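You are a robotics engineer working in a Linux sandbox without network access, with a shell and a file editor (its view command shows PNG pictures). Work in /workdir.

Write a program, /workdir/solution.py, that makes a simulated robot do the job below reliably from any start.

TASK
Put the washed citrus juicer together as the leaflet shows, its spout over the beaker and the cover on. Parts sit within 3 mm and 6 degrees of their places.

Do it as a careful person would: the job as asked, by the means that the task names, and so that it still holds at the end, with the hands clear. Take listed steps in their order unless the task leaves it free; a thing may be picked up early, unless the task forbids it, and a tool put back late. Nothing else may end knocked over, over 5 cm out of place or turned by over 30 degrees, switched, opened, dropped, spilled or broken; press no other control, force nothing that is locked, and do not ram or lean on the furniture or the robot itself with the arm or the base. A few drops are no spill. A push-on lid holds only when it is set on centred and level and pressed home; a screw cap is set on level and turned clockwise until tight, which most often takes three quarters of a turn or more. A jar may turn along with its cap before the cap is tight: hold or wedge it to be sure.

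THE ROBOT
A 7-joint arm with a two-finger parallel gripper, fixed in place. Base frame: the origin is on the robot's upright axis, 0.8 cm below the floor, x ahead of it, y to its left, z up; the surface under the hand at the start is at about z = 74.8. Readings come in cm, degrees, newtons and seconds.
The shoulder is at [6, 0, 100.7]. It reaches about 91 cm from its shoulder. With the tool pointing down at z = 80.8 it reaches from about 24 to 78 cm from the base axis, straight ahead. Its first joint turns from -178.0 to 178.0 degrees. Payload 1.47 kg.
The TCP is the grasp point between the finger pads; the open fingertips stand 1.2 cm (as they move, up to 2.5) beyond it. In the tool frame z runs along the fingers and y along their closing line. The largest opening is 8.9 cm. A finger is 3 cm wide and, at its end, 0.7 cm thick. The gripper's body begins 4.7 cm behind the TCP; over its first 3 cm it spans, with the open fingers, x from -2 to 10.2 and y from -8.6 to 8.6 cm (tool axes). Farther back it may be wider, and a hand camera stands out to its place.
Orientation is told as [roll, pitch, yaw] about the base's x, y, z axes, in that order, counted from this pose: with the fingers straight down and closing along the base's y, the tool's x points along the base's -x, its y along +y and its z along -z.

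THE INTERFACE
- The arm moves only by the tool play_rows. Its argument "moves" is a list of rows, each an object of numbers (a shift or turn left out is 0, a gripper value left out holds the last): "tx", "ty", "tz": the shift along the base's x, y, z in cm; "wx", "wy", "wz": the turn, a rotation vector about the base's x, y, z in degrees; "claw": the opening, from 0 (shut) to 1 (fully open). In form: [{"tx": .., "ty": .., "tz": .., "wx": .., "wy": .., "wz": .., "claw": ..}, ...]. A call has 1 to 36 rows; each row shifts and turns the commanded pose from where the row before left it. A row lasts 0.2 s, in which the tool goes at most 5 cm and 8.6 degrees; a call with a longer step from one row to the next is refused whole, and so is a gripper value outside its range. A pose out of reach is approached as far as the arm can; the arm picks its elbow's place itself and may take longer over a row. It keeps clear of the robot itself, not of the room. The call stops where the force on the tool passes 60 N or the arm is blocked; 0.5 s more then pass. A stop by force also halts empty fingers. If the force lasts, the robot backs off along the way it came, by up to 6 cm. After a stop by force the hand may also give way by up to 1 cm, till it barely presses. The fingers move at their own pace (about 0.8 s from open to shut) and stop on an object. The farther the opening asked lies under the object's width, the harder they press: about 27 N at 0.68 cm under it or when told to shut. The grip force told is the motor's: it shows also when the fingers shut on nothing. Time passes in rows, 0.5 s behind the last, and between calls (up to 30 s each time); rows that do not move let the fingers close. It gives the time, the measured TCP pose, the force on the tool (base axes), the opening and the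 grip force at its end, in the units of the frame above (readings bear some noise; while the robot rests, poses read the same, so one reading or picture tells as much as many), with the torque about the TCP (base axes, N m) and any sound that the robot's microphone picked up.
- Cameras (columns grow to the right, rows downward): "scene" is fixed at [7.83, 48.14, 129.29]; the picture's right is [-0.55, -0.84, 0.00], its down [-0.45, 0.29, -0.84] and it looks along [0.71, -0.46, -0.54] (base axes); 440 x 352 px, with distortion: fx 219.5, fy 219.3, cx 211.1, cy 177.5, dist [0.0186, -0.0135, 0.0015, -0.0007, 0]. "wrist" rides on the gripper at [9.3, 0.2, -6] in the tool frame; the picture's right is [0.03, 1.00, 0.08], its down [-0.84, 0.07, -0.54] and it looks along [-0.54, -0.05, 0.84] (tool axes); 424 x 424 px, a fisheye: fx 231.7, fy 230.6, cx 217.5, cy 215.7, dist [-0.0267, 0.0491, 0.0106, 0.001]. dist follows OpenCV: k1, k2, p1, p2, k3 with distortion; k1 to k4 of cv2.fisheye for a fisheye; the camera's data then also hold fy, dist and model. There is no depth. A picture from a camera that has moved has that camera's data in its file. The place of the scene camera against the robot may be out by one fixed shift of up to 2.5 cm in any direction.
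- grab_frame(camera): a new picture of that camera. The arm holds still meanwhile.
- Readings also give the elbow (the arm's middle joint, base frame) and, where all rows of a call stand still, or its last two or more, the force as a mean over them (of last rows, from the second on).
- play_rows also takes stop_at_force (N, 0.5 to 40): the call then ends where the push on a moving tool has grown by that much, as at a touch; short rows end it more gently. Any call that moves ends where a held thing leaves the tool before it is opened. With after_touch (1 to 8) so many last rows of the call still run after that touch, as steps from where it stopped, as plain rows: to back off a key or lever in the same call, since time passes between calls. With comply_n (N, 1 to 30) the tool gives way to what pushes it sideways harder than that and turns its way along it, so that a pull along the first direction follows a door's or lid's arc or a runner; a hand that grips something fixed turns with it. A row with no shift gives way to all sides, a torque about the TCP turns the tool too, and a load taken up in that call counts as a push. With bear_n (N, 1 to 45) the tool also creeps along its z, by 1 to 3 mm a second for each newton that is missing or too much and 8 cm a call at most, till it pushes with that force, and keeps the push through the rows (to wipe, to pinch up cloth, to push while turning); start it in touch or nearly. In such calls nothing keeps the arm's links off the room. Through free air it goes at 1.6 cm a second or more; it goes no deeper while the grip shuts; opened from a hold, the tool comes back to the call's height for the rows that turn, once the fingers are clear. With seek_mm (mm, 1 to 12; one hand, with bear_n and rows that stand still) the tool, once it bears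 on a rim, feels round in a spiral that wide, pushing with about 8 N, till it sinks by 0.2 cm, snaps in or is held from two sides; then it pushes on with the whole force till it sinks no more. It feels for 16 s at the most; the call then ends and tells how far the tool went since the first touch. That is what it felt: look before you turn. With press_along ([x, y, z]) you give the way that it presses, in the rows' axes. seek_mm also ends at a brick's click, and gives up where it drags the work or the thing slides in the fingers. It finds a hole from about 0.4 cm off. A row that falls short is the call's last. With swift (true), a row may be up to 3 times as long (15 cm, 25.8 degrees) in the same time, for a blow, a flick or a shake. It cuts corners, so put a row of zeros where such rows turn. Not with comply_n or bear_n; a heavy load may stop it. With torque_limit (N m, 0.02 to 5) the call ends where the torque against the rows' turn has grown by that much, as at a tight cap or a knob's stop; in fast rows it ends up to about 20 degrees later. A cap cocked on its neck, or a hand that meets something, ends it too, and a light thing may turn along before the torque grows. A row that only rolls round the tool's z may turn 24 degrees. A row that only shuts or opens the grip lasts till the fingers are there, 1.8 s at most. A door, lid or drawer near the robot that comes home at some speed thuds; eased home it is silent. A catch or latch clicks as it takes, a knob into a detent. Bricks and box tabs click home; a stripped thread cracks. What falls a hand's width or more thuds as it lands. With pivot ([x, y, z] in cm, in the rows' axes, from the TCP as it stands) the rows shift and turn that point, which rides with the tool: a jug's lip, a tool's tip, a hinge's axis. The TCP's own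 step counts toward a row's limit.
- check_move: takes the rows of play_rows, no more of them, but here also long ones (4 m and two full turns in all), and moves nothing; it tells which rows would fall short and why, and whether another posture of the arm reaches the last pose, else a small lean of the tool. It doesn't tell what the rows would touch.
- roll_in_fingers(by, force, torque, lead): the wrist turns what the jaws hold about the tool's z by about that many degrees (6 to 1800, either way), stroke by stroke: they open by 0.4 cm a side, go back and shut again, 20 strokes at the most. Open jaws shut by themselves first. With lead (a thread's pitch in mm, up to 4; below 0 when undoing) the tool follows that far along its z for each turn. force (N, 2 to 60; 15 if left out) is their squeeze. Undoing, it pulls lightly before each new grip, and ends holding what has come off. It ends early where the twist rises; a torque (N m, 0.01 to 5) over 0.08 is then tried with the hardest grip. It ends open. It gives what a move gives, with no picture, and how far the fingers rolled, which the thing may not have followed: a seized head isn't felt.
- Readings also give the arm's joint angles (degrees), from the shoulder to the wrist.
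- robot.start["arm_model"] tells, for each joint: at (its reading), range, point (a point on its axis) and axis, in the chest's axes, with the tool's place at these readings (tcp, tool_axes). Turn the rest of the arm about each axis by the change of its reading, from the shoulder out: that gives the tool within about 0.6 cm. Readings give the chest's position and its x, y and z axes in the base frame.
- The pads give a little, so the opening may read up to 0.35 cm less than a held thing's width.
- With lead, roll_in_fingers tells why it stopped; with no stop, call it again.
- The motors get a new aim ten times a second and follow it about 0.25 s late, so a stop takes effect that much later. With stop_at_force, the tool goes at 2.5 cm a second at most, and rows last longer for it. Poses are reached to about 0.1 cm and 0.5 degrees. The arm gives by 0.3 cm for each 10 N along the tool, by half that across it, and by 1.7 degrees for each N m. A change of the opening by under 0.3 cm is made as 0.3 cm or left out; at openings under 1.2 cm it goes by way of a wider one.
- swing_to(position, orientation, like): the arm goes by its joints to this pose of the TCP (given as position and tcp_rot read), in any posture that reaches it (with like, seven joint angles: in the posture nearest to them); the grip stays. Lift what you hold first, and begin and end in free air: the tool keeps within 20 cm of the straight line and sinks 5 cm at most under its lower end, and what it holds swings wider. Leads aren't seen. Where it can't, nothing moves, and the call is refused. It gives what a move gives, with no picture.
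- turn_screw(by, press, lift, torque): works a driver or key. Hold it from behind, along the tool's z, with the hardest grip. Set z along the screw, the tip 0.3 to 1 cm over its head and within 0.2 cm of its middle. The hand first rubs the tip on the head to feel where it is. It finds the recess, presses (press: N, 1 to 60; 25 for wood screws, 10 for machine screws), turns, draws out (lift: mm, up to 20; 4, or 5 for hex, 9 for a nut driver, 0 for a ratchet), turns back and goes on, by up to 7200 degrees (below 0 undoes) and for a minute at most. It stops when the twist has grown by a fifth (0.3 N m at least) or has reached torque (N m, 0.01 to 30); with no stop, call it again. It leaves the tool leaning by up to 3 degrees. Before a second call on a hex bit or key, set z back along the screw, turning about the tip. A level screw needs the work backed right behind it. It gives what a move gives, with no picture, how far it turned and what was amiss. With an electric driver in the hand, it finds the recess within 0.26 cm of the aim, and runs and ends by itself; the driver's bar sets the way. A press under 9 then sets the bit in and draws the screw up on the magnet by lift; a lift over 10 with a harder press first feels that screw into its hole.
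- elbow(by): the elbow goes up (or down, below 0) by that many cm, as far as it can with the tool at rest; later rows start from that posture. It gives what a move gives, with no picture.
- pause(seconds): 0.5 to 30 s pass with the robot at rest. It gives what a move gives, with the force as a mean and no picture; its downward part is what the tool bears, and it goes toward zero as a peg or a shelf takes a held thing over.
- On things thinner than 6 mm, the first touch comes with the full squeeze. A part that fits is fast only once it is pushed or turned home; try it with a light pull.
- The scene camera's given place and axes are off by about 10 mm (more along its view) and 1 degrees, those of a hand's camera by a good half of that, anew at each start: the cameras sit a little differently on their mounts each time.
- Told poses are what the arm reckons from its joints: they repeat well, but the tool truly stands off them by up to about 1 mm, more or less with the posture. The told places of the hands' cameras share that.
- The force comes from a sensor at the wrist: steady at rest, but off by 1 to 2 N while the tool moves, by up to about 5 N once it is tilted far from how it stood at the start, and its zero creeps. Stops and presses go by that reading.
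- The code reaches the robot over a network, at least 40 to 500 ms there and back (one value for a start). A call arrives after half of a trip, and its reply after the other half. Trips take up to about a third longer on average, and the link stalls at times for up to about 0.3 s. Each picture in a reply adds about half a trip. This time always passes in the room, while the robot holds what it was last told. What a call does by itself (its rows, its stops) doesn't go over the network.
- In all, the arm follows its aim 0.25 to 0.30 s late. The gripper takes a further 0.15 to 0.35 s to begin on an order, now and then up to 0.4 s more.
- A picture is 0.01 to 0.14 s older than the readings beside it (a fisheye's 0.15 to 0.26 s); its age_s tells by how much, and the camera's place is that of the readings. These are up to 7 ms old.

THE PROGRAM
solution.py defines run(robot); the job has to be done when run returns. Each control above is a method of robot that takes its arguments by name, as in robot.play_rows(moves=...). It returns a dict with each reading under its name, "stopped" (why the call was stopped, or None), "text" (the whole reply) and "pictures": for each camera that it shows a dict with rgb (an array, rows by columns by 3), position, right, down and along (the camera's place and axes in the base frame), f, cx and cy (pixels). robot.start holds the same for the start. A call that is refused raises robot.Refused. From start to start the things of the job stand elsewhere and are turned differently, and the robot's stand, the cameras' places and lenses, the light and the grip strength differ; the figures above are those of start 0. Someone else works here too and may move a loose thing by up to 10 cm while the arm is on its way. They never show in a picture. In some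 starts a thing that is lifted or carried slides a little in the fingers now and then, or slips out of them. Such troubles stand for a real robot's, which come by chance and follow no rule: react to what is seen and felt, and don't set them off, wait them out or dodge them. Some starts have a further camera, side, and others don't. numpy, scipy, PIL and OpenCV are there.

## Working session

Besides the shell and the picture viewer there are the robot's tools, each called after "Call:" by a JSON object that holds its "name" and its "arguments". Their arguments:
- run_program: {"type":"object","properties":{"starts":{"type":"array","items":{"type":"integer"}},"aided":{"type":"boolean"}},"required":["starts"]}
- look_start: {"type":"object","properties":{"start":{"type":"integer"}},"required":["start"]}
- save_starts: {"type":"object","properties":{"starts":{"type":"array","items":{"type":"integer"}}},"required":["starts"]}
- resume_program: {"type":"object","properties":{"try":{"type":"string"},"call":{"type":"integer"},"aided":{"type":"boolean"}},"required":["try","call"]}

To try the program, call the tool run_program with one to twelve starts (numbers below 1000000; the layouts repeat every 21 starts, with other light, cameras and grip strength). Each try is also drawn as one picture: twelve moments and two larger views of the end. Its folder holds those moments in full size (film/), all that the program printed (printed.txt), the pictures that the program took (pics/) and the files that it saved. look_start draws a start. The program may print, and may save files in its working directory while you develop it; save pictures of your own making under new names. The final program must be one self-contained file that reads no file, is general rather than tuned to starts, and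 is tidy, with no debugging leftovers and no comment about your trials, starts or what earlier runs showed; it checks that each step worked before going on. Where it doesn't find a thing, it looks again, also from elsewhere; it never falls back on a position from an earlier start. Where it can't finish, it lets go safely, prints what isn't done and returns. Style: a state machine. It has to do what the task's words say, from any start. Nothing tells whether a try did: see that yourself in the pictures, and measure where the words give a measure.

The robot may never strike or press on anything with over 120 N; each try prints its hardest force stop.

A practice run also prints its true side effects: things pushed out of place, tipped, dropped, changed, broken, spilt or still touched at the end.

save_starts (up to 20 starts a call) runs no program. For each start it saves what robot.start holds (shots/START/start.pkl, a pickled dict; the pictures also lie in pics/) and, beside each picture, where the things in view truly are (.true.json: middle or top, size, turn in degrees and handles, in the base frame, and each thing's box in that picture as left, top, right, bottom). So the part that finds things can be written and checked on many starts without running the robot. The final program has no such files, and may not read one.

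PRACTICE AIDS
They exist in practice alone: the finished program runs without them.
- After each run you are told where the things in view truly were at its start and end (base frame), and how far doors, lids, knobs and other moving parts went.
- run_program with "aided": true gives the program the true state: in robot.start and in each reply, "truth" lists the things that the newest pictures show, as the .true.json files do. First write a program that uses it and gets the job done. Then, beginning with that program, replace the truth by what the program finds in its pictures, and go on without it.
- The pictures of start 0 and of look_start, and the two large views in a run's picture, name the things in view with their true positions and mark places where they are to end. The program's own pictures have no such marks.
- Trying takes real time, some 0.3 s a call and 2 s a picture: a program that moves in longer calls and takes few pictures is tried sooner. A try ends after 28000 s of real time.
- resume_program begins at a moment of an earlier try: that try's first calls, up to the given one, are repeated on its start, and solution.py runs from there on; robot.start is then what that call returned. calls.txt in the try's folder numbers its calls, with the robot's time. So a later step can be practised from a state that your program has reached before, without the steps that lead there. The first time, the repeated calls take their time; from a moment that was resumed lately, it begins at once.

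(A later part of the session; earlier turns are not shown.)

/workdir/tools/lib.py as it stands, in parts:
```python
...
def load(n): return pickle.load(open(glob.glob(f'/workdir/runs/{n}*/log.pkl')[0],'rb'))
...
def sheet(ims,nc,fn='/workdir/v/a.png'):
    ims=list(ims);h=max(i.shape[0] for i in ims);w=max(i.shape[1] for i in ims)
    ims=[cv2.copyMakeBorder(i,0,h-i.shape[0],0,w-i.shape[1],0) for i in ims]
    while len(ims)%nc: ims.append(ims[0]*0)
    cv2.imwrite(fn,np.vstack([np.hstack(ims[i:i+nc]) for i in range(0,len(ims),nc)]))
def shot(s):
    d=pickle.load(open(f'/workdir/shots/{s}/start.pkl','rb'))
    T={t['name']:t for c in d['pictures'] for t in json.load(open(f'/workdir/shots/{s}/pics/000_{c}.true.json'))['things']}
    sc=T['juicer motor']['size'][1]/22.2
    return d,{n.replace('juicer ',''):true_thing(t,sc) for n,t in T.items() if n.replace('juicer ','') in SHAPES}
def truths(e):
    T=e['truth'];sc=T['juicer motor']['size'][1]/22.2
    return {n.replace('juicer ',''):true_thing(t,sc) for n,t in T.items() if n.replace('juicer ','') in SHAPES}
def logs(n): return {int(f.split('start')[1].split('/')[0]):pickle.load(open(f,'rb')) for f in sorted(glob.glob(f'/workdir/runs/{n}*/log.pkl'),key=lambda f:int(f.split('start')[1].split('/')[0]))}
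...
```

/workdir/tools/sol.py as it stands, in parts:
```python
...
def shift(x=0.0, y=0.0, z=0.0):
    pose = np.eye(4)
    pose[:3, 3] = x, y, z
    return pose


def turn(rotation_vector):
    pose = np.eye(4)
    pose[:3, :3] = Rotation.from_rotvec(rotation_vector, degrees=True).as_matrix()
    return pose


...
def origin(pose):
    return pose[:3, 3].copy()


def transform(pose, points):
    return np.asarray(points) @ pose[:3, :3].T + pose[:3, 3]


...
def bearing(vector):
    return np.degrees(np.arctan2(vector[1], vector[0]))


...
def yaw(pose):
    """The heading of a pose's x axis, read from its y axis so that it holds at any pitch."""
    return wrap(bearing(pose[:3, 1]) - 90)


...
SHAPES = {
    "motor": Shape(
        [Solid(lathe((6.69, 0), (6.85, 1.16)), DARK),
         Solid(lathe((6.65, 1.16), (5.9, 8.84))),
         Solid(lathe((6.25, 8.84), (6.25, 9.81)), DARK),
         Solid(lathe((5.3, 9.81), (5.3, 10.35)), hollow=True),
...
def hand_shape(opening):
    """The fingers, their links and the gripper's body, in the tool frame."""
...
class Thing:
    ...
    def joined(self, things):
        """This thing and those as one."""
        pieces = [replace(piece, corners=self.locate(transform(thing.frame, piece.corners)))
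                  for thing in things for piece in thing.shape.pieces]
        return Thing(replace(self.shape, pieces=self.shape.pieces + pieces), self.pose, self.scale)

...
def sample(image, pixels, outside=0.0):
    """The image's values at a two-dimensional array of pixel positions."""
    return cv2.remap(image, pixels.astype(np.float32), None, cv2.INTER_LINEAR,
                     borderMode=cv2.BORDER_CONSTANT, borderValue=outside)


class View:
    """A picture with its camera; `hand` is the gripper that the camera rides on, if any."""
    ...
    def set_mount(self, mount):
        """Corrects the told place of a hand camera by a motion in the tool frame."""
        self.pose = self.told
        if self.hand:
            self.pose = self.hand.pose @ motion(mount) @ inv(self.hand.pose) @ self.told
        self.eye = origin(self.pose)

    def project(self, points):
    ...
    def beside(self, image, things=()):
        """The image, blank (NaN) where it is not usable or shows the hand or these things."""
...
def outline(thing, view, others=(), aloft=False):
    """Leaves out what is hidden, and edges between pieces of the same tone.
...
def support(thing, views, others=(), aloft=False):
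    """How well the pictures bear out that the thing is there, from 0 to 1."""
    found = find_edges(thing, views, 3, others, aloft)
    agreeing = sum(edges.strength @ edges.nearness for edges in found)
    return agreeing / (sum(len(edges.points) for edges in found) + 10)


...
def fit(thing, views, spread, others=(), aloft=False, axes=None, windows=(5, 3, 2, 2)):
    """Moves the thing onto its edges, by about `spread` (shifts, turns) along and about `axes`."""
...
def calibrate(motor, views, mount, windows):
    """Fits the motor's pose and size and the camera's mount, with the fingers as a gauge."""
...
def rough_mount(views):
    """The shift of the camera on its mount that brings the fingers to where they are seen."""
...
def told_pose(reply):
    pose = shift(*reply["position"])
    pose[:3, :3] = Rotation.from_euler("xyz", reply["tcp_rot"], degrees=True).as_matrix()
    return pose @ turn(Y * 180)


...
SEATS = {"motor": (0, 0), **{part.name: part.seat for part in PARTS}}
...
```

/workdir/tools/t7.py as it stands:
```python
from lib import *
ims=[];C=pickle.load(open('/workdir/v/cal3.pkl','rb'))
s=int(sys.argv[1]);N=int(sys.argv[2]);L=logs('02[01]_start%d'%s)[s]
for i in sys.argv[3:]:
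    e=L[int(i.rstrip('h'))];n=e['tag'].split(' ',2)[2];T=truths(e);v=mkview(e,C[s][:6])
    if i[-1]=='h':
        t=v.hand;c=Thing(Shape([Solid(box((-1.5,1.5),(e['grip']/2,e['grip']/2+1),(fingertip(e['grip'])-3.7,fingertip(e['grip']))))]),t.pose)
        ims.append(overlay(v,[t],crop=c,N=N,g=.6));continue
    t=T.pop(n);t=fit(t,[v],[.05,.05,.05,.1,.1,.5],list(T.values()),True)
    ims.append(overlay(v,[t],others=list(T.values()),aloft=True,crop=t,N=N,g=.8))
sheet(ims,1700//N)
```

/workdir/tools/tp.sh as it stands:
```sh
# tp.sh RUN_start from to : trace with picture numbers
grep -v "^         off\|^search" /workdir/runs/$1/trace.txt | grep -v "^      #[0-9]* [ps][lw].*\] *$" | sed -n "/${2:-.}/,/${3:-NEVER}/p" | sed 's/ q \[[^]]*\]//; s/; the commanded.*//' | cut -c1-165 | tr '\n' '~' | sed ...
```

```bash
cd /workdir/tools && export OMP_NUM_THREADS=1 && cat > bias2.py <<'EOF'
from lib import *
import collections
R=[];names=['drip pan','drip grid','juice beaker','juice bowl','pulp strainer','large reamer','dust cover']
E=collections.defaultdict(list)
for r in sys.argv[1:]:
  for s,L in logs(r).items():
    e=L[-1]
    if len(e.get('seated',[]))<9:continue
    T=truths(e);M=T['motor'];A=turn(Z*bearing(origin(M.pose)-[6,0,0]))[:3,:3]
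    R.append([(origin(T[n].pose)-transform(M.frame,(0,-11.13 if i<3 else 0.05,0)))@A for i,n in enumerate(names)])
    seen=collections.Counter()
    for e in L:
        if 'motor' not in e.get('things',{}):continue
        tag=e['tag'].split(' ',1)[1];seen[tag]+=1
        M=truths(e)['motor'];K=Thing(SHAPES['motor'],*e['things']['motor'])
        E[tag,seen[tag]].append(np.r_[(transform(K.frame,(0,-11.23,0))-transform(M.frame,(0,-11.13,0)))@A,((transform(K.frame,(0,0,0))-transform(M.frame,(0,0.05,0)))@A)[:2],K.scale/M.scale*100-100])
R=np.array(R)
for i,n in enumerate(names):print(n,np.mean(R[:,i,:2],0),np.std(R[:,i,:2],0))
for k,v in E.items():
    if len(v)>30 and k[0].split()[0] in('approach','carry','fit_in','inspect') :print(k,len(v),np.mean(v,0),np.std(v,0))
EOF
python3 bias2.py 034 035 040 042 | head -50; sh tp.sh 042_start173 "STATE carry juice beaker" "STATE find_part drive" 210
```

```text
drip pan [0.04 0.  ] [0.06 0.08]
drip grid [0.04 0.01] [0.07 0.11]
juice beaker [0.07 0.02] [0.08 0.11]
juice bowl [-0.01  0.1 ] [0.08 0.09]
pulp strainer [-0.01  0.1 ] [0.09 0.09]
large reamer [0.01 0.07] [0.07 0.06]
dust cover [-0.01  0.07] [0.09 0.1 ]
('approach drip pan', 1) 40 [-0.   -0.01  0.04  0.01  0.01 -0.38] [0.08 0.07 0.06 0.06 0.05 0.21]
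('carry drip pan', 1) 40 [-0.   -0.01  0.04  0.01  0.01 -0.38] [0.08 0.07 0.06 0.06 0.05 0.21]
('carry drip pan', 2) 40 [-0.   -0.01  0.04  0.01  0.01 -0.38] [0.08 0.07 0.06 0.06 0.05 0.21]
('fit_in drip pan', 1) 40 [-0.   -0.01  0.04  0.    0.01 -0.38] [0.08 0.07 0.06 0.07 0.05 0.21]
('inspect drip pan', 1) 40 [-0.01  0.02  0.04 -0.01  0.02 -0.38] [0.13 0.11 0.06 0.1  0.09 0.21]
('approach drip grid', 1) 40 [-0.01  0.01  0.04 -0.    0.01 -0.38] [0.08 0.07 0.06 0.06 0.06 0.21]
('carry drip grid', 1) 40 [-0.01  0.01  0.04 -0.    0.01 -0.38] [0.08 0.07 0.06 0.06 0.06 0.21]
('carry drip grid', 2) 40 [-0.01  0.01  0.04 -0.    0.01 -0.38] [0.08 0.07 0.06 0.06 0.06 0.21]
('fit_in drip grid', 1) 40 [-0.    0.    0.04 -0.    0.01 -0.38] [0.07 0.07 0.06 0.06 0.06 0.21]
('fit_in drip grid', 2) 40 [ 0.   -0.    0.04  0.    0.01 -0.38] [0.08 0.07 0.06 0.06 0.06 0.21]
('inspect drip grid', 1) 40 [ 0.    0.    0.04  0.01  0.01 -0.38] [0.08 0.07 0.06 0.07 0.06 0.21]
('approach juice beaker', 1) 40 [-0.    0.    0.04  0.    0.01 -0.38] [0.07 0.07 0.06 0.06 0.06 0.21]
('carry juice beaker', 1) 40 [-0.    0.    0.04  0.    0.01 -0.38] [0.07 0.07 0.06 0.06 0.06 0.21]
('carry juice beaker', 2) 40 [-0.    0.    0.04  0.    0.01 -0.38] [0.07 0.07 0.06 0.06 0.06 0.21]
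('fit_in juice beaker', 1) 40 [ 0.    0.01  0.04  0.01  0.02 -0.38] [0.07 0.07 0.06 0.05 0.06 0.21]
('fit_in juice beaker', 2) 40 [ 0.01  0.01  0.04  0.01  0.02 -0.38] [0.07 0.07 0.06 0.05 0.06 0.21]
('inspect juice beaker', 1) 40 [ 0.01  0.01  0.04  0.01  0.02 -0.38] [0.07 0.07 0.06 0.05 0.06 0.21]
('approach drive shaft', 1) 40 [ 0.01  0.01  0.04  0.01  0.02 -0.38] [0.07 0.07 0.06 0.05 0.06 0.21]
('carry drive shaft', 1) 40 [ 0.01  0.01  0.04  0.01  0.02 -0.38] [0.07 0.07 0.06 0.05 0.06 0.21]
('carry drive shaft', 2) 40 [ 0.01  0.01  0.04  0.01  0.02 -0.38] [0.07 0.07 0.06 0.05 0.06 0.21]
('fit_in drive shaft', 1) 40 [ 0.01  0.02  0.04  0.    0.02 -0.38] [0.07 0.07 0.06 0.05 0.06 0.21]
('fit_in drive shaft', 2) 40 [ 0.    0.02  0.04 -0.    0.02 -0.38] [0.07 0.07 0.06 0.06 0.06 0.21]
('inspect drive shaft', 1) 40 [ 0.01  0.02  0.04  0.    0.02 -0.38] [0.08 0.07 0.06 0.06 0.06 0.21]
('approach juice bowl', 1) 40 [ 0.01  0.02  0.04  0.    0.02 -0.38] [0.08 0.07 0.06 0.06 0.06 0.21]
('carry juice bowl', 1) 40 [ 0.01  0.02  0.04  0.    0.02 -0.38] [0.08 0.07 0.06 0.06 0.06 0.21]
('carry juice bowl', 2) 40 [ 0.01  0.02  0.04  0.    0.02 -0.38] [0.08 0.07 0.06 0.06 0.06 0.21]
('fit_in juice bowl', 1) 40 [ 0.02  0.02  0.04  0.01  0.02 -0.38] [0.08 0.07 0.06 0.06 0.06 0.21]
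('fit_in juice bowl', 2) 40 [ 0.02  0.02  0.04  0.01  0.02 -0.38] [0.09 0.07 0.06 0.06 0.06 0.21]
('inspect juice bowl', 1) 40 [ 0.02  0.02  0.04  0.01  0.02 -0.38] [0.09 0.07 0.06 0.06 0.06 0.21]
('inspect juice bowl', 2) 40 [ 0.02  0.01  0.04  0.02  0.02 -0.38] [0.09 0.07 0.06 0.07 0.07 0.21]
('approach pulp strainer', 1) 40 [ 0.03  0.01  0.04  0.02  0.02 -0.38] [0.08 0.07 0.06 0.06 0.06 0.21]
('carry pulp strainer', 1) 40 [ 0.03  0.01  0.04  0.02  0.02 -0.38] [0.08 0.07 0.06 0.06 0.06 0.21]
('carry pulp strainer', 2) 40 [ 0.03  0.01  0.04  0.02  0.02 -0.38] [0.08 0.07 0.06 0.06 0.06 0.21]
('fit_in pulp strainer', 1) 40 [ 0.02  0.02  0.04  0.02  0.04 -0.38] [0.08 0.06 0.06 0.06 0.06 0.21]
('fit_in pulp strainer', 2) 40 [ 0.02  0.02  0.04  0.02  0.05 -0.38] [0.09 0.07 0.06 0.06 0.06 0.21]
('inspect pulp strainer', 1) 40 [ 0.02  0.02  0.04  0.02  0.05 -0.38] [0.09 0.07 0.06 0.06 0.06 0.21]
('approach small reamer', 1) 40 [ 0.03  0.02  0.04  0.03  0.08 -0.38] [0.1  0.09 0.06 0.06 0.06 0.21]
('carry small reamer', 1) 40 [ 0.03  0.02  0.04  0.03  0.08 -0.38] [0.1  0.09 0.06 0.06 0.06 0.21]
('carry small reamer', 2) 40 [ 0.03  0.02  0.04  0.03  0.08 -0.38] [0.1  0.09 0.06 0.06 0.06 0.21]
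('fit_in small reamer', 1) 40 [ 0.01  0.04  0.04  0.01  0.09 -0.38] [0.08 0.09 0.06 0.06 0.06 0.21]
('fit_in small reamer', 2) 40 [-0.01  0.04  0.04  0.    0.1  -0.38] [0.08 0.1  0.06 0.06 0.07 0.21]
('inspect small reamer', 1) 40 [-0.01  0.04  0.04  0.    0.1  -0.38] [0.08 0.1  0.06 0.06 0.07 0.21]
('approach large reamer', 1) 40 [-0.01  0.05  0.04  0.01  0.1  -0.38] [0.08 0.08 0.06 0.07 0.07 0.21]
STATE carry juice beaker
[29] load [0.84 0.81 0.84] [-0.03 -0.02  0.  ] | err [-0.08 -0.01 -0.08] tool [-0.07 -0.05] yaw 0.0 tilt 0/0
[30] load [0.86 0.82 0.84] [0.01 0.01 0.  ] | err [-0.13 -0.09 -0.03] tool [-0.13 -0.09] yaw 0.0 tilt 0/0
juicer 0.89 [-0.04  0.01  0.  ] | err [-0.11 -0.09 -0.06] tool [-0.12 -0.07] yaw 0.5 tilt 0/0
STATE fit_in juice beaker
[31] load [0.8  0.78 0.8 ] [-0.    0.02  0.  ] | err [-0.08 -0.06 -0.05] tool [-0.09 -0.05] yaw 0.0 tilt 0/0
juicer 0.94 [ 0.01 -0.03  0.  ] | err [-0.08 -0.12 -0.06] tool [-0.14 -0.03] yaw 0.4 tilt 0/0
      #107 play_ t220 [53.32, 12.43, 81.24] [-0.2, 0.1, -110.6] F [0.1, 0.3, -0.3] T [-0.04, 0.01, 0.0] w 5.16 27.0 stopped in row 18: TOUCH
[32] load [0.8  0.78 0.79] [0.01 0.01 0.  ] | err [-0.12 -0.05 -0.06] tool [-0.09 -0.1 ] yaw 0.0 tilt 0/0
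gap juice beaker 0.04 [0. 0. 0.] False | err [-0.12 -0.05 -0.06] tool [-0.09 -0.1 ] yaw 0.0 tilt 0/0 | TRUE rel [  0.01 -11.17   2.11] yaw -22.0
STATE square_up juice beaker
STATE let_go juice beaker
STATE inspect juice beaker
[33] juicer 0.75 [-0.    0.03  0.  ] | err [-0.09 -0.08 -0.06] tool [-0.11 -0.06] yaw 0.4 tilt 0/0
placed juice beaker 1 0.72 [-0.03  0.03] 0.0 0.4 | err [-0.17 -0.06 -0.1 ] tool [-0.12 -0.14] yaw 0.0 tilt 0/0 | TRUE rel [  0.01 -11.17   2.11] yaw -22.0
STATE find_part drive shaft
```

```bash
cd /workdir && cat runs/043_start47/pics/003_wrist.json; echo; head -8 runs/043_start47/calls.txt | cut -c1-250; ls runs/043_start47/pics/*wrist.png | wc -l; cat tools/ln.py | head -30; ls -t tools/*.py /tmp/*.py | head -8
```

```text
1 6.7 s swing_to
2 7.9 s pause
3 8.2 s grab_frame
4 11.7 s swing_to
5 12.9 s pause
6 13.1 s grab_frame
7 16.6 s swing_to
8 17.8 s pause
86
from lib import *
D={}
for r in sys.argv[1:]:
  for s,L in logs(r).items():
    for i,e in enumerate(L):
        w=e['tag'].split(' ',2)
        if len(w)<3 or w[1]!='inspect' or L[i-1]['tag'].split()[1]=='inspect':continue
        n=w[2];E=L[i:i+1+(n in('juice bowl','dust cover'))];V=[mkview(x,x['mount']) for x in E];K=known(E[-1])
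        if n not in K:continue
        oth=[t for m,t in K.items() if m!=n];t=fit(K[n],V,[.3,.3,0,3,3,0],oth,True,windows=(4,3,2,2))
        D.setdefault(n,[]).append((round(lean(t.pose),1),E[-1]['truth'][n]['tilt'],r,s))
for n,d in D.items():print(n,len(d),[(float(a),b) for a,b,_,_ in sorted(d)[-5:]],[x for x in d if x[1]>=2])
tools/sol.py
tools/bias2.py
tools/bias.py
tools/meas.py
/tmp/final_raw.py
/tmp/e43.py
/tmp/t7.py
/tmp/t6.pycat: runs/043_start47/pics/003_wrist.json: No such file or directory
```

```bash
cd /workdir && ls runs/043_start47/pics/ | head -8; cat runs/043_start47/pics/000_wrist.json; echo; cat $(ls runs/043_start47/pics/*wrist.json | sed -n 3p)
```

```text
000_scene.json
000_scene.png
000_wrist.json
000_wrist.png
004_wrist.json
004_wrist.png
008_wrist.json
008_wrist.png
{"position": [25.5, -30.96, 113.21], "right": [0.024, 0.9996, -0.0121], "down": [0.868, -0.0149, 0.4964], "along": [0.496, -0.0223, -0.868], "f": 228.6, "cx": 209.3, "cy": 203.5, "fy": 227.6, "dist": [0.0014, 0.0319, 0.0144, 0.0014], "model": "fisheye", "age_s": 0.235}
{"position": [64.71, 2.24, 108.38], "right": [0.0141, -0.9998, -0.0133], "down": [-0.9079, -0.0183, 0.4188], "along": [-0.419, 0.0061, -0.908], "f": 228.6, "cx": 209.3, "cy": 203.5, "fy": 227.6, "dist": [0.0014, 0.0319, 0.0144, 0.0014], "model": "fisheye", "age_s": 0.253}
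```

Call:
{"name": "save_starts", "arguments": {"starts": [20,45,47,48]}}

```text
shots/20: start.pkl, pics/000_scene.true.json, pics/000_wrist.true.json
shots/45: start.pkl, pics/000_scene.true.json, pics/000_wrist.true.json, pics/000_side.true.json
shots/47: start.pkl, pics/000_scene.true.json, pics/000_wrist.true.json
shots/48: start.pkl, pics/000_scene.true.json, pics/000_wrist.true.json
```

```bash
cd /workdir/tools && export OMP_NUM_THREADS=1 && cat > fine.py <<'EOF'
"""fine.py RUN START..: many-view measure of pan, grid and beaker against the motor, from a try's pictures"""
from lib import *
def views_of(run,s):
    d=pickle.load(open(f'/workdir/shots/{s}/start.pkl','rb'))
    C=inv(View(d['pictures']['wrist']).told)@told_pose(d);V=[]
    for f in sorted(glob.glob(f'/workdir/runs/{run}_start{s}/pics/*wrist.json'))[1:]:
        p=json.load(open(f));p['rgb']=cv2.imread(f[:-4]+'png')[:,:,::-1].copy()
        V.append(View(p,Thing(hand_shape(8.88),View(p).told@C)))
    return d,V
if __name__=='__main__':
  for s in sys.argv[2:]:
    d,V=views_of(sys.argv[1],s);M=shot(s)[1]['motor']
    m=rough_mount(V[:3]);M,m=calibrate(M,V[:3],m,(10,7,5,4,3,2,2,2))
    for v in V:v.set_mount(m)
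    at=lambda n,M:Thing(SHAPES[n],M.pose@shift(*np.r_[0,SEATS[n]]*M.scale),M.scale)
    G=[]
    for i,v in enumerate(V[28:50],28):
        if norm(v.eye-at('juice beaker',M).middle)>36:continue
        J=M.joined([at(n,M) for n in('drip pan','drip grid','juice beaker')]);J=fit(J,[v],[.5,.5,0,0,0,3],aloft=True)
        b=fit(at('juice beaker',J),[v],[.3,.3,0,0,0,0],[M],True)
        if support(b,[v],[M],True)>.6 and outline(b,v,[M]).share>.7:G.append(v)
    T={n:at(n,M) for n in('drip pan','drip grid','juice beaker')};M=fit(M,G,[.5,.5,0,0,0,3],list(T.values()),True)
    o=[]
    for n in T:
        t=fit(at(n,M),G,[.3,.3,0,0,0,3],[M]+[at(k,M) for k in T if k!=n],True,windows=(3,2,2,2));e=origin(inv(at(n,M).pose)@t.pose)[:2];o+=[n,e,round(norm(e),2)]
    print(s,len(G),'views; motor middle',transform(M.frame,(0,-4.3,0))[:2],round(yaw(M.pose),1),*o)
EOF
python3 fine.py 043 20 45 47 48; cat /tmp/t7.py | head -30
```

```text
20 10 views; motor middle [61.4  -1.78] 109.6 drip pan [-0.19 -0.08] 0.2 drip grid [ 0.04 -0.04] 0.05 juice beaker [ 0.02 -0.06] 0.06
45 4 views; motor middle [43.58 -1.41] -59.9 drip pan [ 0.07 -0.13] 0.15 drip grid [-0.07  0.23] 0.24 juice beaker [-0.1   0.13] 0.16
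47 11 views; motor middle [52.63  5.69] 174.7 drip pan [-0.16  0.  ] 0.16 drip grid [-0.05  0.2 ] 0.2 juice beaker [0.05 0.22] 0.22
48 12 views; motor middle [54.81  1.49] 44.8 drip pan [-0.07 -0.05] 0.09 drip grid [0.09 0.03] 0.1 juice beaker [0.05 0.02] 0.06
import sys,re;sys.path.insert(0,'/workdir/tools')
from lib import *
ims={};
for r in ('042','041','040','035','034'):
  for s,L in logs(r).items():
    if s%21 in ims:continue
    t=next((e['truth'][k] for e in L[::-1] for k in e['truth'] if 'leaflet' in k),None)
    if not t:continue
    if not ims:print(t)
    P=shift(*t['centre'])@turn(Z*t['yaw']);w,d,h=t['size']
    u,v=np.meshgrid(np.linspace(-.55,.55,300),np.linspace(.5,-.5,225));G=transform(P,np.stack([u*w,v*h*0.33,v*h],-1).reshape(-1,3)).reshape(225,300,3)
    best=None
    for e in L:
        if e['cam']!='wrist':continue
        V=mkview(e);q=V.project(G[::15,::20]);m=V.beside(np.ones((424,424),np.float32));vis=np.isfinite(sample(m,q,np.nan)).mean()
        a=cv2.contourArea(q[[0,0,-1,-1],[0,-1,-1,0]].astype(np.float32))*vis**6
        if best is None or a>best[0]:best=(a,V)
    V=best[1];q=V.project(G).astype(np.float32);im=cv2.remap(V.rgb[...,::-1].astype(np.uint8),q[...,0],q[...,1],cv2.INTER_CUBIC)
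    im=np.clip(im*235./np.percentile(im,95),0,255).astype(np.uint8);cv2.putText(im,str(s%21),(4,16),0,.6,(0,0,255),2);ims[s%21]=im
print(sorted(ims));sheet([ims[k] for k in sorted(ims)],5)
```

```bash
cd /workdir/tools && export OMP_NUM_THREADS=1 && cat > /tmp/t8.py <<'EOF'
import sys;sys.path.insert(0,'/workdir/tools')
from fine import *
d,VV=views_of('043','20')
t=next(e['truth'][k] for e in logs('042')[170][::-1] for k in e['truth'] if 'leaflet' in k)
P=shift(91.2,-21.9,88.1)@turn(Z*-85);w,d,h=t['size']
u,v=np.meshgrid(np.linspace(-.55,.55,600),np.linspace(.5,-.5,450));G=transform(P,np.stack([u*w,v*h*0.33,v*h],-1).reshape(-1,3)).reshape(450,600,3)
best=None
for V in VV:
    q=V.project(G[::30,::40]);m=V.beside(np.ones((424,424),np.float32));vis=np.isfinite(sample(m,q,np.nan)).mean()
    a=cv2.contourArea(q[[0,0,-1,-1],[0,-1,-1,0]].astype(np.float32))*vis**6
    if best is None or a>best[0]:best=(a,V)
V=best[1];q=V.project(G).astype(np.float32);im=cv2.remap(V.rgb[...,::-1].astype(np.uint8),q[...,0],q[...,1],cv2.INTER_CUBIC)
sheet([np.clip(im*235./np.percentile(im,95),0,255).astype(np.uint8)],1)
EOF
python3 /tmp/t8.py
```

```text
(no output)
```

View /workdir/v/a.png

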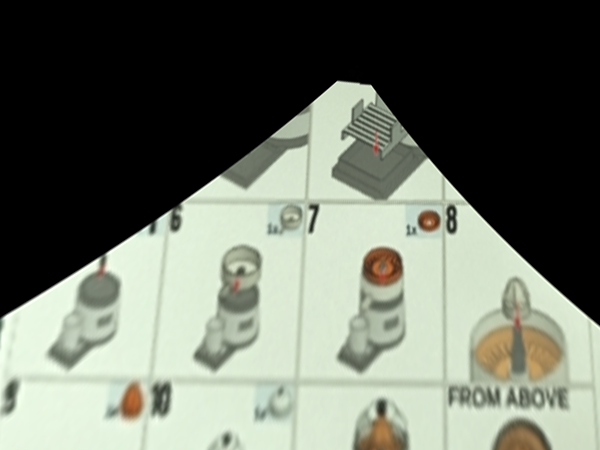

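Call:
{"name": "run_program", "arguments": {"starts": [53,54,55,56,57,58,59,60,61,62,68,71]}}

```text
start 53: the program ran to its end; ended at 669 s after 322 calls; force stops 0; side effects: none; picture: runs/045_start53/film.png
truly, at the start (base frame, cm): juicer motor middle [55.0, -4.1, 78.7], turned -53.0 degrees; drip pan middle [51.1, 30.8, 74.4], turned -177.0 degrees; drip grid middle [52.6, 15.2, 74.8], turned 26.0 degrees; juice beaker middle [71.2, -27.3, 76.4], turned -132.0 degrees; drive shaft middle [57.0, -24.5, 76.9], turned -38.0 degrees; juice bowl middle [66.6, 27.2, 76.0], turned -160.0 degrees; pulp strainer middle [58.2, -40.1, 74.4], turned -171.0 degrees; small reamer middle [60.8, -26.3, 75.2], turned -113.0 degrees; large reamer middle [61.6, 16.9, 76.0], turned -7.0 degrees; dust cover middle [73.9, -41.5, 77.5], turned -76.0 degrees
truly, at the end (base frame, cm): juicer motor middle [55.0, -4.1, 78.7], turned -53.0 degrees; drip pan middle [49.5, -8.2, 74.7], turned 126.0 degrees; drip grid middle [49.7, -8.2, 75.5], turned 126.0 degrees; juice beaker middle [49.6, -8.2, 78.2], turned -36.0 degrees; juice bowl middle [57.0, -2.6, 85.4], turned -51.0 degrees; pulp strainer middle [58.5, -1.4, 85.3], turned -134.0 degrees; large reamer middle [58.5, -1.5, 90.3], turned -53.0 degrees; dust cover middle [58.4, -1.4, 91.1], turned -70.0 degrees
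The juicer is put together.

start 54: the program ran to its end; ended at 582 s after 316 calls; force stops 0; side effects: none; picture: runs/045_start54/film.png
truly, at the start (base frame, cm): juicer motor middle [51.8, 44.4, 79.6], turned -19.0 degrees; drip pan middle [32.6, 51.8, 75.2], turned 43.0 degrees; drip grid middle [22.6, 57.9, 75.7], turned 8.0 degrees; juice beaker middle [68.3, 32.9, 77.3], turned 23.0 degrees; drive shaft middle [61.3, 21.8, 77.8], turned 159.0 degrees; juice bowl middle [33.2, 66.1, 76.8], turned 52.0 degrees; pulp strainer middle [73.3, 13.7, 75.2], turned -24.0 degrees; small reamer middle [65.8, 26.3, 76.0], turned -49.0 degrees; large reamer middle [40.5, 56.6, 76.8], turned -86.0 degrees; dust cover middle [78.9, 27.1, 78.4], turned -7.0 degrees
truly, at the end (base frame, cm): juicer motor middle [51.8, 44.4, 79.6], turned -19.0 degrees; drip pan middle [49.5, 37.8, 75.6], turned -109.0 degrees; drip grid middle [49.4, 37.8, 76.4], turned -20.0 degrees; juice beaker middle [49.4, 37.8, 79.1], turned 64.0 degrees; juice bowl middle [52.5, 46.6, 86.5], turned -19.0 degrees; pulp strainer middle [53.1, 48.5, 86.4], turned 19.0 degrees; large reamer middle [53.3, 48.5, 91.4], turned 71.0 degrees; dust cover middle [53.2, 48.5, 92.2], turned -56.0 degrees; parts tray middle [32.9, 61.2, 74.6], turned -34.0 degrees; parts tray middle [73.6, 23.7, 74.6], turned -35.0 degrees
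The juicer is put together.

start 55: the program ran to its end; ended at 606 s after 324 calls; force stops 0; side effects: none; picture: runs/045_start55/film.png
truly, at the start (base frame, cm): juicer motor middle [56.2, -8.3, 79.4], turned 78.0 degrees; drip pan middle [58.5, 14.9, 74.6], turned -9.0 degrees; drip grid middle [52.8, 28.0, 75.1], turned -148.0 degrees; juice beaker middle [67.8, 14.5, 76.9], turned -147.0 degrees; drive shaft middle [57.9, -31.3, 77.4], turned -136.0 degrees; juice bowl middle [66.6, 29.8, 76.4], turned 19.0 degrees; pulp strainer middle [60.1, -41.7, 74.7], turned -31.0 degrees; small reamer middle [63.6, -26.5, 75.5], turned -141.0 degrees; large reamer middle [72.5, -27.5, 76.4], turned -164.0 degrees; dust cover middle [74.4, -42.3, 78.1], turned -8.0 degrees
truly, at the end (base frame, cm): juicer motor middle [56.2, -8.3, 79.4], turned 78.0 degrees; drip pan middle [63.6, -10.0, 75.0], turned -13.0 degrees; drip grid middle [63.6, -10.0, 76.0], turned -103.0 degrees; juice beaker middle [63.6, -10.0, 78.8], turned 111.0 degrees; juice bowl middle [53.7, -7.8, 86.7], turned 77.0 degrees; pulp strainer middle [51.6, -7.4, 86.6], turned -43.0 degrees; large reamer middle [51.5, -7.3, 92.0], turned -103.0 degrees; dust cover middle [51.6, -7.4, 92.9], turned 39.0 degrees
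The juicer is put together.

start 56: the program ran to its end; ended at 567 s after 339 calls; force stops 0; side effects: none; picture: runs/045_start56/film.png
truly, at the start (base frame, cm): juicer motor middle [63.9, 0.8, 80.1], turned 128.0 degrees; drip pan middle [56.5, 26.7, 75.5], turned 177.0 degrees; drip grid middle [52.7, 38.2, 76.0], turned 153.0 degrees; juice beaker middle [65.2, 23.9, 77.7], turned -68.0 degrees; drive shaft middle [57.1, -25.5, 78.2], turned -94.0 degrees; juice bowl middle [68.9, 36.7, 77.2], turned -167.0 degrees; pulp strainer middle [62.6, -39.3, 75.5], turned -170.0 degrees; small reamer middle [63.3, -26.6, 76.4], turned -4.0 degrees; large reamer middle [73.1, -24.2, 77.2], turned -8.0 degrees; dust cover middle [76.8, -38.0, 78.8], turned -8.0 degrees
truly, at the end (base frame, cm): juicer motor middle [63.9, 0.8, 80.1], turned 128.0 degrees; drip pan middle [69.6, 5.3, 75.9], turned 38.0 degrees; drip grid middle [69.6, 5.2, 76.8], turned 128.0 degrees; juice beaker middle [69.5, 5.4, 79.6], turned -60.0 degrees; juice bowl middle [61.8, -0.6, 87.2], turned 129.0 degrees; pulp strainer middle [60.3, -1.8, 87.1], turned 170.0 degrees; large reamer middle [60.3, -1.9, 92.3], turned 38.0 degrees; dust cover middle [60.3, -1.9, 93.2], turned 30.0 degrees; teal t-shirt middle [93.1, 20.5, 78.6], its own corners (two of the hem, then the upper outer ends) [[83.7, 18.8, 74.7], [93.9, 22.5, 74.4], [86.1, 7.0, 75.4], [85.7, 25.9, 74.3]], the middle of its top edge [104.4, 18.2, 74.6], 12% lying open
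take: the pulp strainer is not where it was
The juicer is put together.

start 57: the program ran to its end; ended at 609 s after 316 calls; force stops 0; side effects: none; picture: runs/045_start57/film.png
truly, at the start (base frame, cm): juicer motor middle [39.6, 36.8, 78.6], turned -73.0 degrees; drip pan middle [24.4, 64.5, 74.3], turned -139.0 degrees; drip grid middle [30.9, 54.3, 74.8], turned 140.0 degrees; juice beaker middle [39.3, 57.8, 76.4], turned 113.0 degrees; drive shaft middle [56.2, 18.9, 76.8], turned -68.0 degrees; juice bowl middle [37.1, 72.6, 75.9], turned -4.0 degrees; pulp strainer middle [65.9, 9.7, 74.3], turned 136.0 degrees; small reamer middle [65.9, 23.1, 75.1], turned 70.0 degrees; large reamer middle [70.8, 28.1, 75.9], turned 177.0 degrees; dust cover middle [80.4, 21.5, 77.4], turned -40.0 degrees; parts tray middle [33.1, 65.5, 73.8], turned -49.0 degrees
truly, at the end (base frame, cm): juicer motor middle [39.6, 36.8, 78.6], turned -73.0 degrees; drip pan middle [33.2, 34.7, 74.6], turned 107.0 degrees; drip grid middle [33.1, 34.7, 75.5], turned -73.0 degrees; juice beaker middle [33.0, 34.7, 78.1], turned 100.0 degrees; juice bowl middle [41.8, 37.5, 85.3], turned -72.0 degrees; pulp strainer middle [43.7, 38.1, 85.2], turned -180.0 degrees; large reamer middle [43.7, 38.1, 90.2], turned 108.0 degrees; dust cover middle [43.7, 38.1, 91.0], turned -22.0 degrees
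The juicer is put together.

start 58: the program ran to its end; ended at 565 s after 320 calls; force stops 0; side effects: none; picture: runs/045_start58/film.png
truly, at the start (base frame, cm): juicer motor middle [67.0, 6.2, 79.4], turned 19.0 degrees; drip pan middle [50.8, 39.1, 74.7], turned 13.0 degrees; drip grid middle [54.4, 27.4, 75.2], turned -143.0 degrees; juice beaker middle [63.9, 26.6, 76.9], turned 89.0 degrees; drive shaft middle [50.8, -15.9, 77.4], turned 125.0 degrees; juice bowl middle [64.4, 42.1, 76.4], turned 83.0 degrees; pulp strainer middle [54.6, -29.1, 74.8], turned 24.0 degrees; small reamer middle [55.1, -17.6, 75.6], turned 60.0 degrees; large reamer middle [66.7, -15.0, 76.4], turned -16.0 degrees; dust cover middle [69.5, -29.1, 78.1], turned 104.0 degrees
truly, at the end (base frame, cm): juicer motor middle [67.0, 6.2, 79.4], turned 19.0 degrees; drip pan middle [69.4, -0.8, 75.1], turned -71.0 degrees; drip grid middle [69.4, -0.8, 76.0], turned 19.0 degrees; juice beaker middle [69.4, -0.8, 78.8], turned -39.0 degrees; juice bowl middle [66.2, 8.8, 86.6], turned 18.0 degrees; pulp strainer middle [65.5, 10.8, 86.4], turned 41.0 degrees; large reamer middle [65.6, 10.7, 91.8], turned 18.0 degrees; dust cover middle [65.5, 10.6, 92.6], turned 92.0 degrees; citrus juicer leaflet middle [91.6, -15.7, 86.7], turned -87.0 degrees; parts tray middle [61.7, -24.7, 74.1], turned -85.0 degrees; teal t-shirt middle [89.5, 24.6, 77.8], its own corners (two of the hem, then the upper outer ends) [[80.1, 23.2, 73.9], [90.4, 26.5, 73.6], [82.1, 11.3, 74.6], [82.2, 30.2, 73.5]], the middle of its top edge [100.7, 21.9, 73.8], 12% lying open
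The juicer is put together.

start 59: the program ran to its end; ended at 582 s after 323 calls; force stops 0; side effects: none; picture: runs/045_start59/film.png
truly, at the start (base frame, cm): juicer motor middle [63.6, -4.3, 79.2], turned -12.0 degrees; drip pan middle [48.5, 30.1, 74.7], turned -4.0 degrees; drip grid middle [46.2, 19.9, 75.2], turned 83.0 degrees; juice beaker middle [55.0, 18.0, 76.8], turned 94.0 degrees; drive shaft middle [53.6, -26.5, 77.3], turned 35.0 degrees; juice bowl middle [72.3, -38.2, 76.4], turned -173.0 degrees; pulp strainer middle [55.6, -43.5, 74.8], turned 143.0 degrees; small reamer middle [59.2, -26.2, 75.6], turned -87.0 degrees; large reamer middle [69.5, -25.9, 76.4], turned 143.0 degrees; dust cover middle [62.8, 29.2, 78.0], turned 65.0 degrees
truly, at the end (base frame, cm): juicer motor middle [63.5, -4.2, 79.2], turned -13.0 degrees; drip pan middle [61.8, -11.0, 75.1], turned -13.0 degrees; drip grid middle [61.8, -11.0, 76.0], turned -12.0 degrees; juice beaker middle [61.9, -11.0, 78.7], turned 111.0 degrees; juice bowl middle [64.0, -1.7, 86.1], turned -13.0 degrees; pulp strainer middle [64.4, 0.2, 86.0], turned -146.0 degrees; large reamer middle [64.4, 0.1, 91.2], turned 167.0 degrees; dust cover middle [64.4, 0.3, 92.0], turned 82.0 degrees; citrus juicer leaflet middle [90.4, -26.0, 86.7], turned -85.0 degrees; parts tray middle [63.9, -35.5, 74.1], turned -83.0 degrees
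The juicer is put together.

start 60: the program ran to its end; ended at 673 s after 358 calls; force stops 0; side effects: none; picture: runs/045_start60/film.png
truly, at the start (base frame, cm): juicer motor middle [54.8, -2.9, 80.0], turned 180.0 degrees; drip pan middle [56.0, 32.5, 75.8], turned 143.0 degrees; drip grid middle [51.5, 19.6, 76.2], turned 86.0 degrees; juice beaker middle [62.6, 14.3, 77.8], turned -93.0 degrees; drive shaft middle [49.8, -26.3, 78.3], turned 18.0 degrees; juice bowl middle [67.1, 28.2, 77.3], turned 142.0 degrees; pulp strainer middle [50.7, -40.7, 75.8], turned 163.0 degrees; small reamer middle [55.4, -26.8, 76.6], turned 80.0 degrees; large reamer middle [63.9, -28.1, 77.3], turned 63.0 degrees; dust cover middle [65.4, -39.1, 78.9], turned -71.0 degrees
truly, at the end (base frame, cm): juicer motor middle [54.8, -2.9, 80.0], turned 180.0 degrees; drip pan middle [55.0, 4.0, 76.1], turned -90.0 degrees; drip grid middle [55.0, 4.0, 76.9], turned 180.0 degrees; juice beaker middle [55.1, 4.0, 79.5], turned -94.0 degrees; juice bowl middle [54.9, -5.2, 86.7], turned 179.0 degrees; pulp strainer middle [54.9, -7.1, 86.6], turned 160.0 degrees; large reamer middle [54.9, -7.1, 91.5], turned 0.0 degrees; dust cover middle [54.9, -7.1, 92.3], turned -41.0 degrees; parts tray middle [62.7, 24.5, 75.2], turned -100.0 degrees
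approach: things are not as they seemed
The juicer is put together.

start 61: the program ran to its end; ended at 722 s after 371 calls; force stops 0; side effects: none; picture: runs/045_start61/film.png
truly, at the start (base frame, cm): juicer motor middle [54.3, -5.1, 79.8], turned -48.0 degrees; drip pan middle [56.6, 21.7, 75.2], turned 125.0 degrees; drip grid middle [58.1, 33.7, 75.7], turned -172.0 degrees; juice beaker middle [63.5, 16.4, 77.4], turned -67.0 degrees; drive shaft middle [46.2, -28.4, 77.9], turned 74.0 degrees; juice bowl middle [69.3, -38.8, 76.9], turned 173.0 degrees; pulp strainer middle [51.5, -39.6, 75.2], turned -172.0 degrees; small reamer middle [53.6, -26.8, 76.1], turned 25.0 degrees; large reamer middle [62.1, -26.9, 76.9], turned 135.0 degrees; dust cover middle [74.3, 26.7, 78.5], turned -116.0 degrees; parts tray middle [59.7, -35.6, 74.6], turned -85.0 degrees
truly, at the end (base frame, cm): juicer motor middle [54.3, -5.1, 79.8], turned -48.0 degrees; drip pan middle [49.0, -9.9, 75.6], turned -138.0 degrees; drip grid middle [48.9, -9.9, 76.5], turned 132.0 degrees; juice beaker middle [48.9, -9.9, 79.3], turned -85.0 degrees; juice bowl middle [56.1, -3.4, 86.9], turned -47.0 degrees; pulp strainer middle [57.6, -2.0, 86.8], turned -127.0 degrees; large reamer middle [57.7, -2.0, 92.0], turned -138.0 degrees; dust cover middle [57.6, -2.0, 92.9], turned -133.0 degrees
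carry: the hand was stopped on its way up
carry: the hand was stopped on its way up
The juicer is put together.

start 62: the program ran to its end; ended at 542 s after 316 calls; force stops 0; side effects: none; picture: runs/045_start62/film.png
truly, at the start (base frame, cm): juicer motor middle [61.4, -1.7, 80.6], turned 109.0 degrees; drip pan middle [47.6, 38.2, 76.1], turned -96.0 degrees; drip grid middle [47.6, 24.8, 76.6], turned -59.0 degrees; juice beaker middle [57.0, 23.4, 78.2], turned -25.0 degrees; drive shaft middle [51.9, -18.2, 78.7], turned 85.0 degrees; juice bowl middle [62.8, 38.3, 77.7], turned -90.0 degrees; pulp strainer middle [55.0, -34.4, 76.1], turned 105.0 degrees; small reamer middle [58.3, -19.0, 77.0], turned -116.0 degrees; large reamer middle [67.6, -20.1, 77.7], turned 135.0 degrees; dust cover middle [71.2, -31.4, 79.4], turned -43.0 degrees
truly, at the end (base frame, cm): juicer motor middle [61.4, -1.7, 80.6], turned 109.0 degrees; drip pan middle [68.2, 0.6, 76.5], turned -71.0 degrees; drip grid middle [68.1, 0.6, 77.3], turned -71.0 degrees; juice beaker middle [68.2, 0.6, 80.1], turned 175.0 degrees; juice bowl middle [59.1, -2.4, 87.6], turned 109.0 degrees; pulp strainer middle [57.2, -3.1, 87.5], turned 125.0 degrees; large reamer middle [57.2, -3.2, 92.6], turned 64.0 degrees; dust cover middle [57.2, -3.1, 93.5], turned -24.0 degrees; citrus juicer leaflet middle [91.2, -21.9, 88.1], turned -85.0 degrees; teal t-shirt middle [88.1, 21.2, 79.2], its own corners (two of the hem, then the upper outer ends) [[78.7, 19.5, 75.3], [88.9, 23.2, 75.0], [81.1, 7.7, 76.0], [80.7, 26.6, 74.9]], the middle of its top edge [99.4, 18.9, 75.2], 12% lying open
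The juicer is put together.

start 68: the program ran to its end; ended at 649 s after 332 calls; force stops 0; side effects: none; picture: runs/045_start68/film.png
truly, at the start (base frame, cm): juicer motor middle [52.7, 5.7, 79.0], turned 174.0 degrees; drip pan middle [54.7, 43.1, 74.7], turned -21.0 degrees; drip grid middle [54.7, 30.5, 75.1], turned 166.0 degrees; juice beaker middle [62.8, 28.9, 76.7], turned 128.0 degrees; drive shaft middle [51.8, -13.6, 77.2], turned -85.0 degrees; juice bowl middle [72.4, -26.8, 76.3], turned 32.0 degrees; pulp strainer middle [55.4, -30.4, 74.7], turned -176.0 degrees; small reamer middle [58.8, -16.8, 75.5], turned -27.0 degrees; large reamer middle [69.6, -15.3, 76.3], turned 168.0 degrees; dust cover middle [67.9, 41.8, 77.8], turned 159.0 degrees; parts tray middle [64.5, -23.2, 74.1], turned -89.0 degrees
truly, at the end (base frame, cm): juicer motor middle [52.7, 5.7, 79.0], turned 174.0 degrees; drip pan middle [53.3, 12.5, 75.0], turned -96.0 degrees; drip grid middle [53.4, 12.4, 75.9], turned 174.0 degrees; juice beaker middle [53.3, 12.4, 78.5], turned 120.0 degrees; juice bowl middle [52.4, 3.4, 85.7], turned 174.0 degrees; pulp strainer middle [52.2, 1.5, 85.6], turned -150.0 degrees; large reamer middle [52.3, 1.4, 90.6], turned -95.0 degrees; dust cover middle [52.2, 1.4, 91.4], turned 123.0 degrees; parts tray middle [62.7, 38.2, 74.1], turned -95.0 degrees
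approach: the juice beaker is not where it was
The juicer is put together.

start 71: the program ran to its end; ended at 644 s after 337 calls; force stops 0; side effects: none; picture: runs/045_start71/film.png
truly, at the start (base frame, cm): juicer motor middle [56.4, 46.4, 80.3], turned 126.0 degrees; drip pan middle [37.3, 52.8, 75.7], turned 22.0 degrees; drip grid middle [30.8, 60.4, 76.2], turned 31.0 degrees; juice beaker middle [46.4, 55.5, 77.9], turned -67.0 degrees; drive shaft middle [61.0, 16.7, 78.4], turned -56.0 degrees; juice bowl middle [40.3, 68.9, 77.4], turned -94.0 degrees; pulp strainer middle [75.6, 9.5, 75.8], turned 135.0 degrees; small reamer middle [66.5, 20.7, 76.6], turned 7.0 degrees; large reamer middle [69.2, 26.3, 77.4], turned -51.0 degrees; dust cover middle [82.0, 22.9, 79.0], turned -131.0 degrees
truly, at the end (base frame, cm): juicer motor middle [54.7, 45.1, 80.3], turned 127.0 degrees; drip pan middle [60.5, 49.5, 76.1], turned 37.0 degrees; drip grid middle [60.5, 49.5, 77.0], turned 127.0 degrees; juice beaker middle [60.5, 49.4, 79.8], turned -121.0 degrees; juice bowl middle [52.6, 43.7, 87.4], turned 126.0 degrees; pulp strainer middle [51.0, 42.5, 87.3], turned 107.0 degrees; large reamer middle [51.0, 42.5, 92.5], turned -144.0 degrees; dust cover middle [51.0, 42.5, 93.4], turned -95.0 degrees; parts tray middle [38.9, 62.8, 75.1], turned -46.0 degrees
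The juicer is put together.
```

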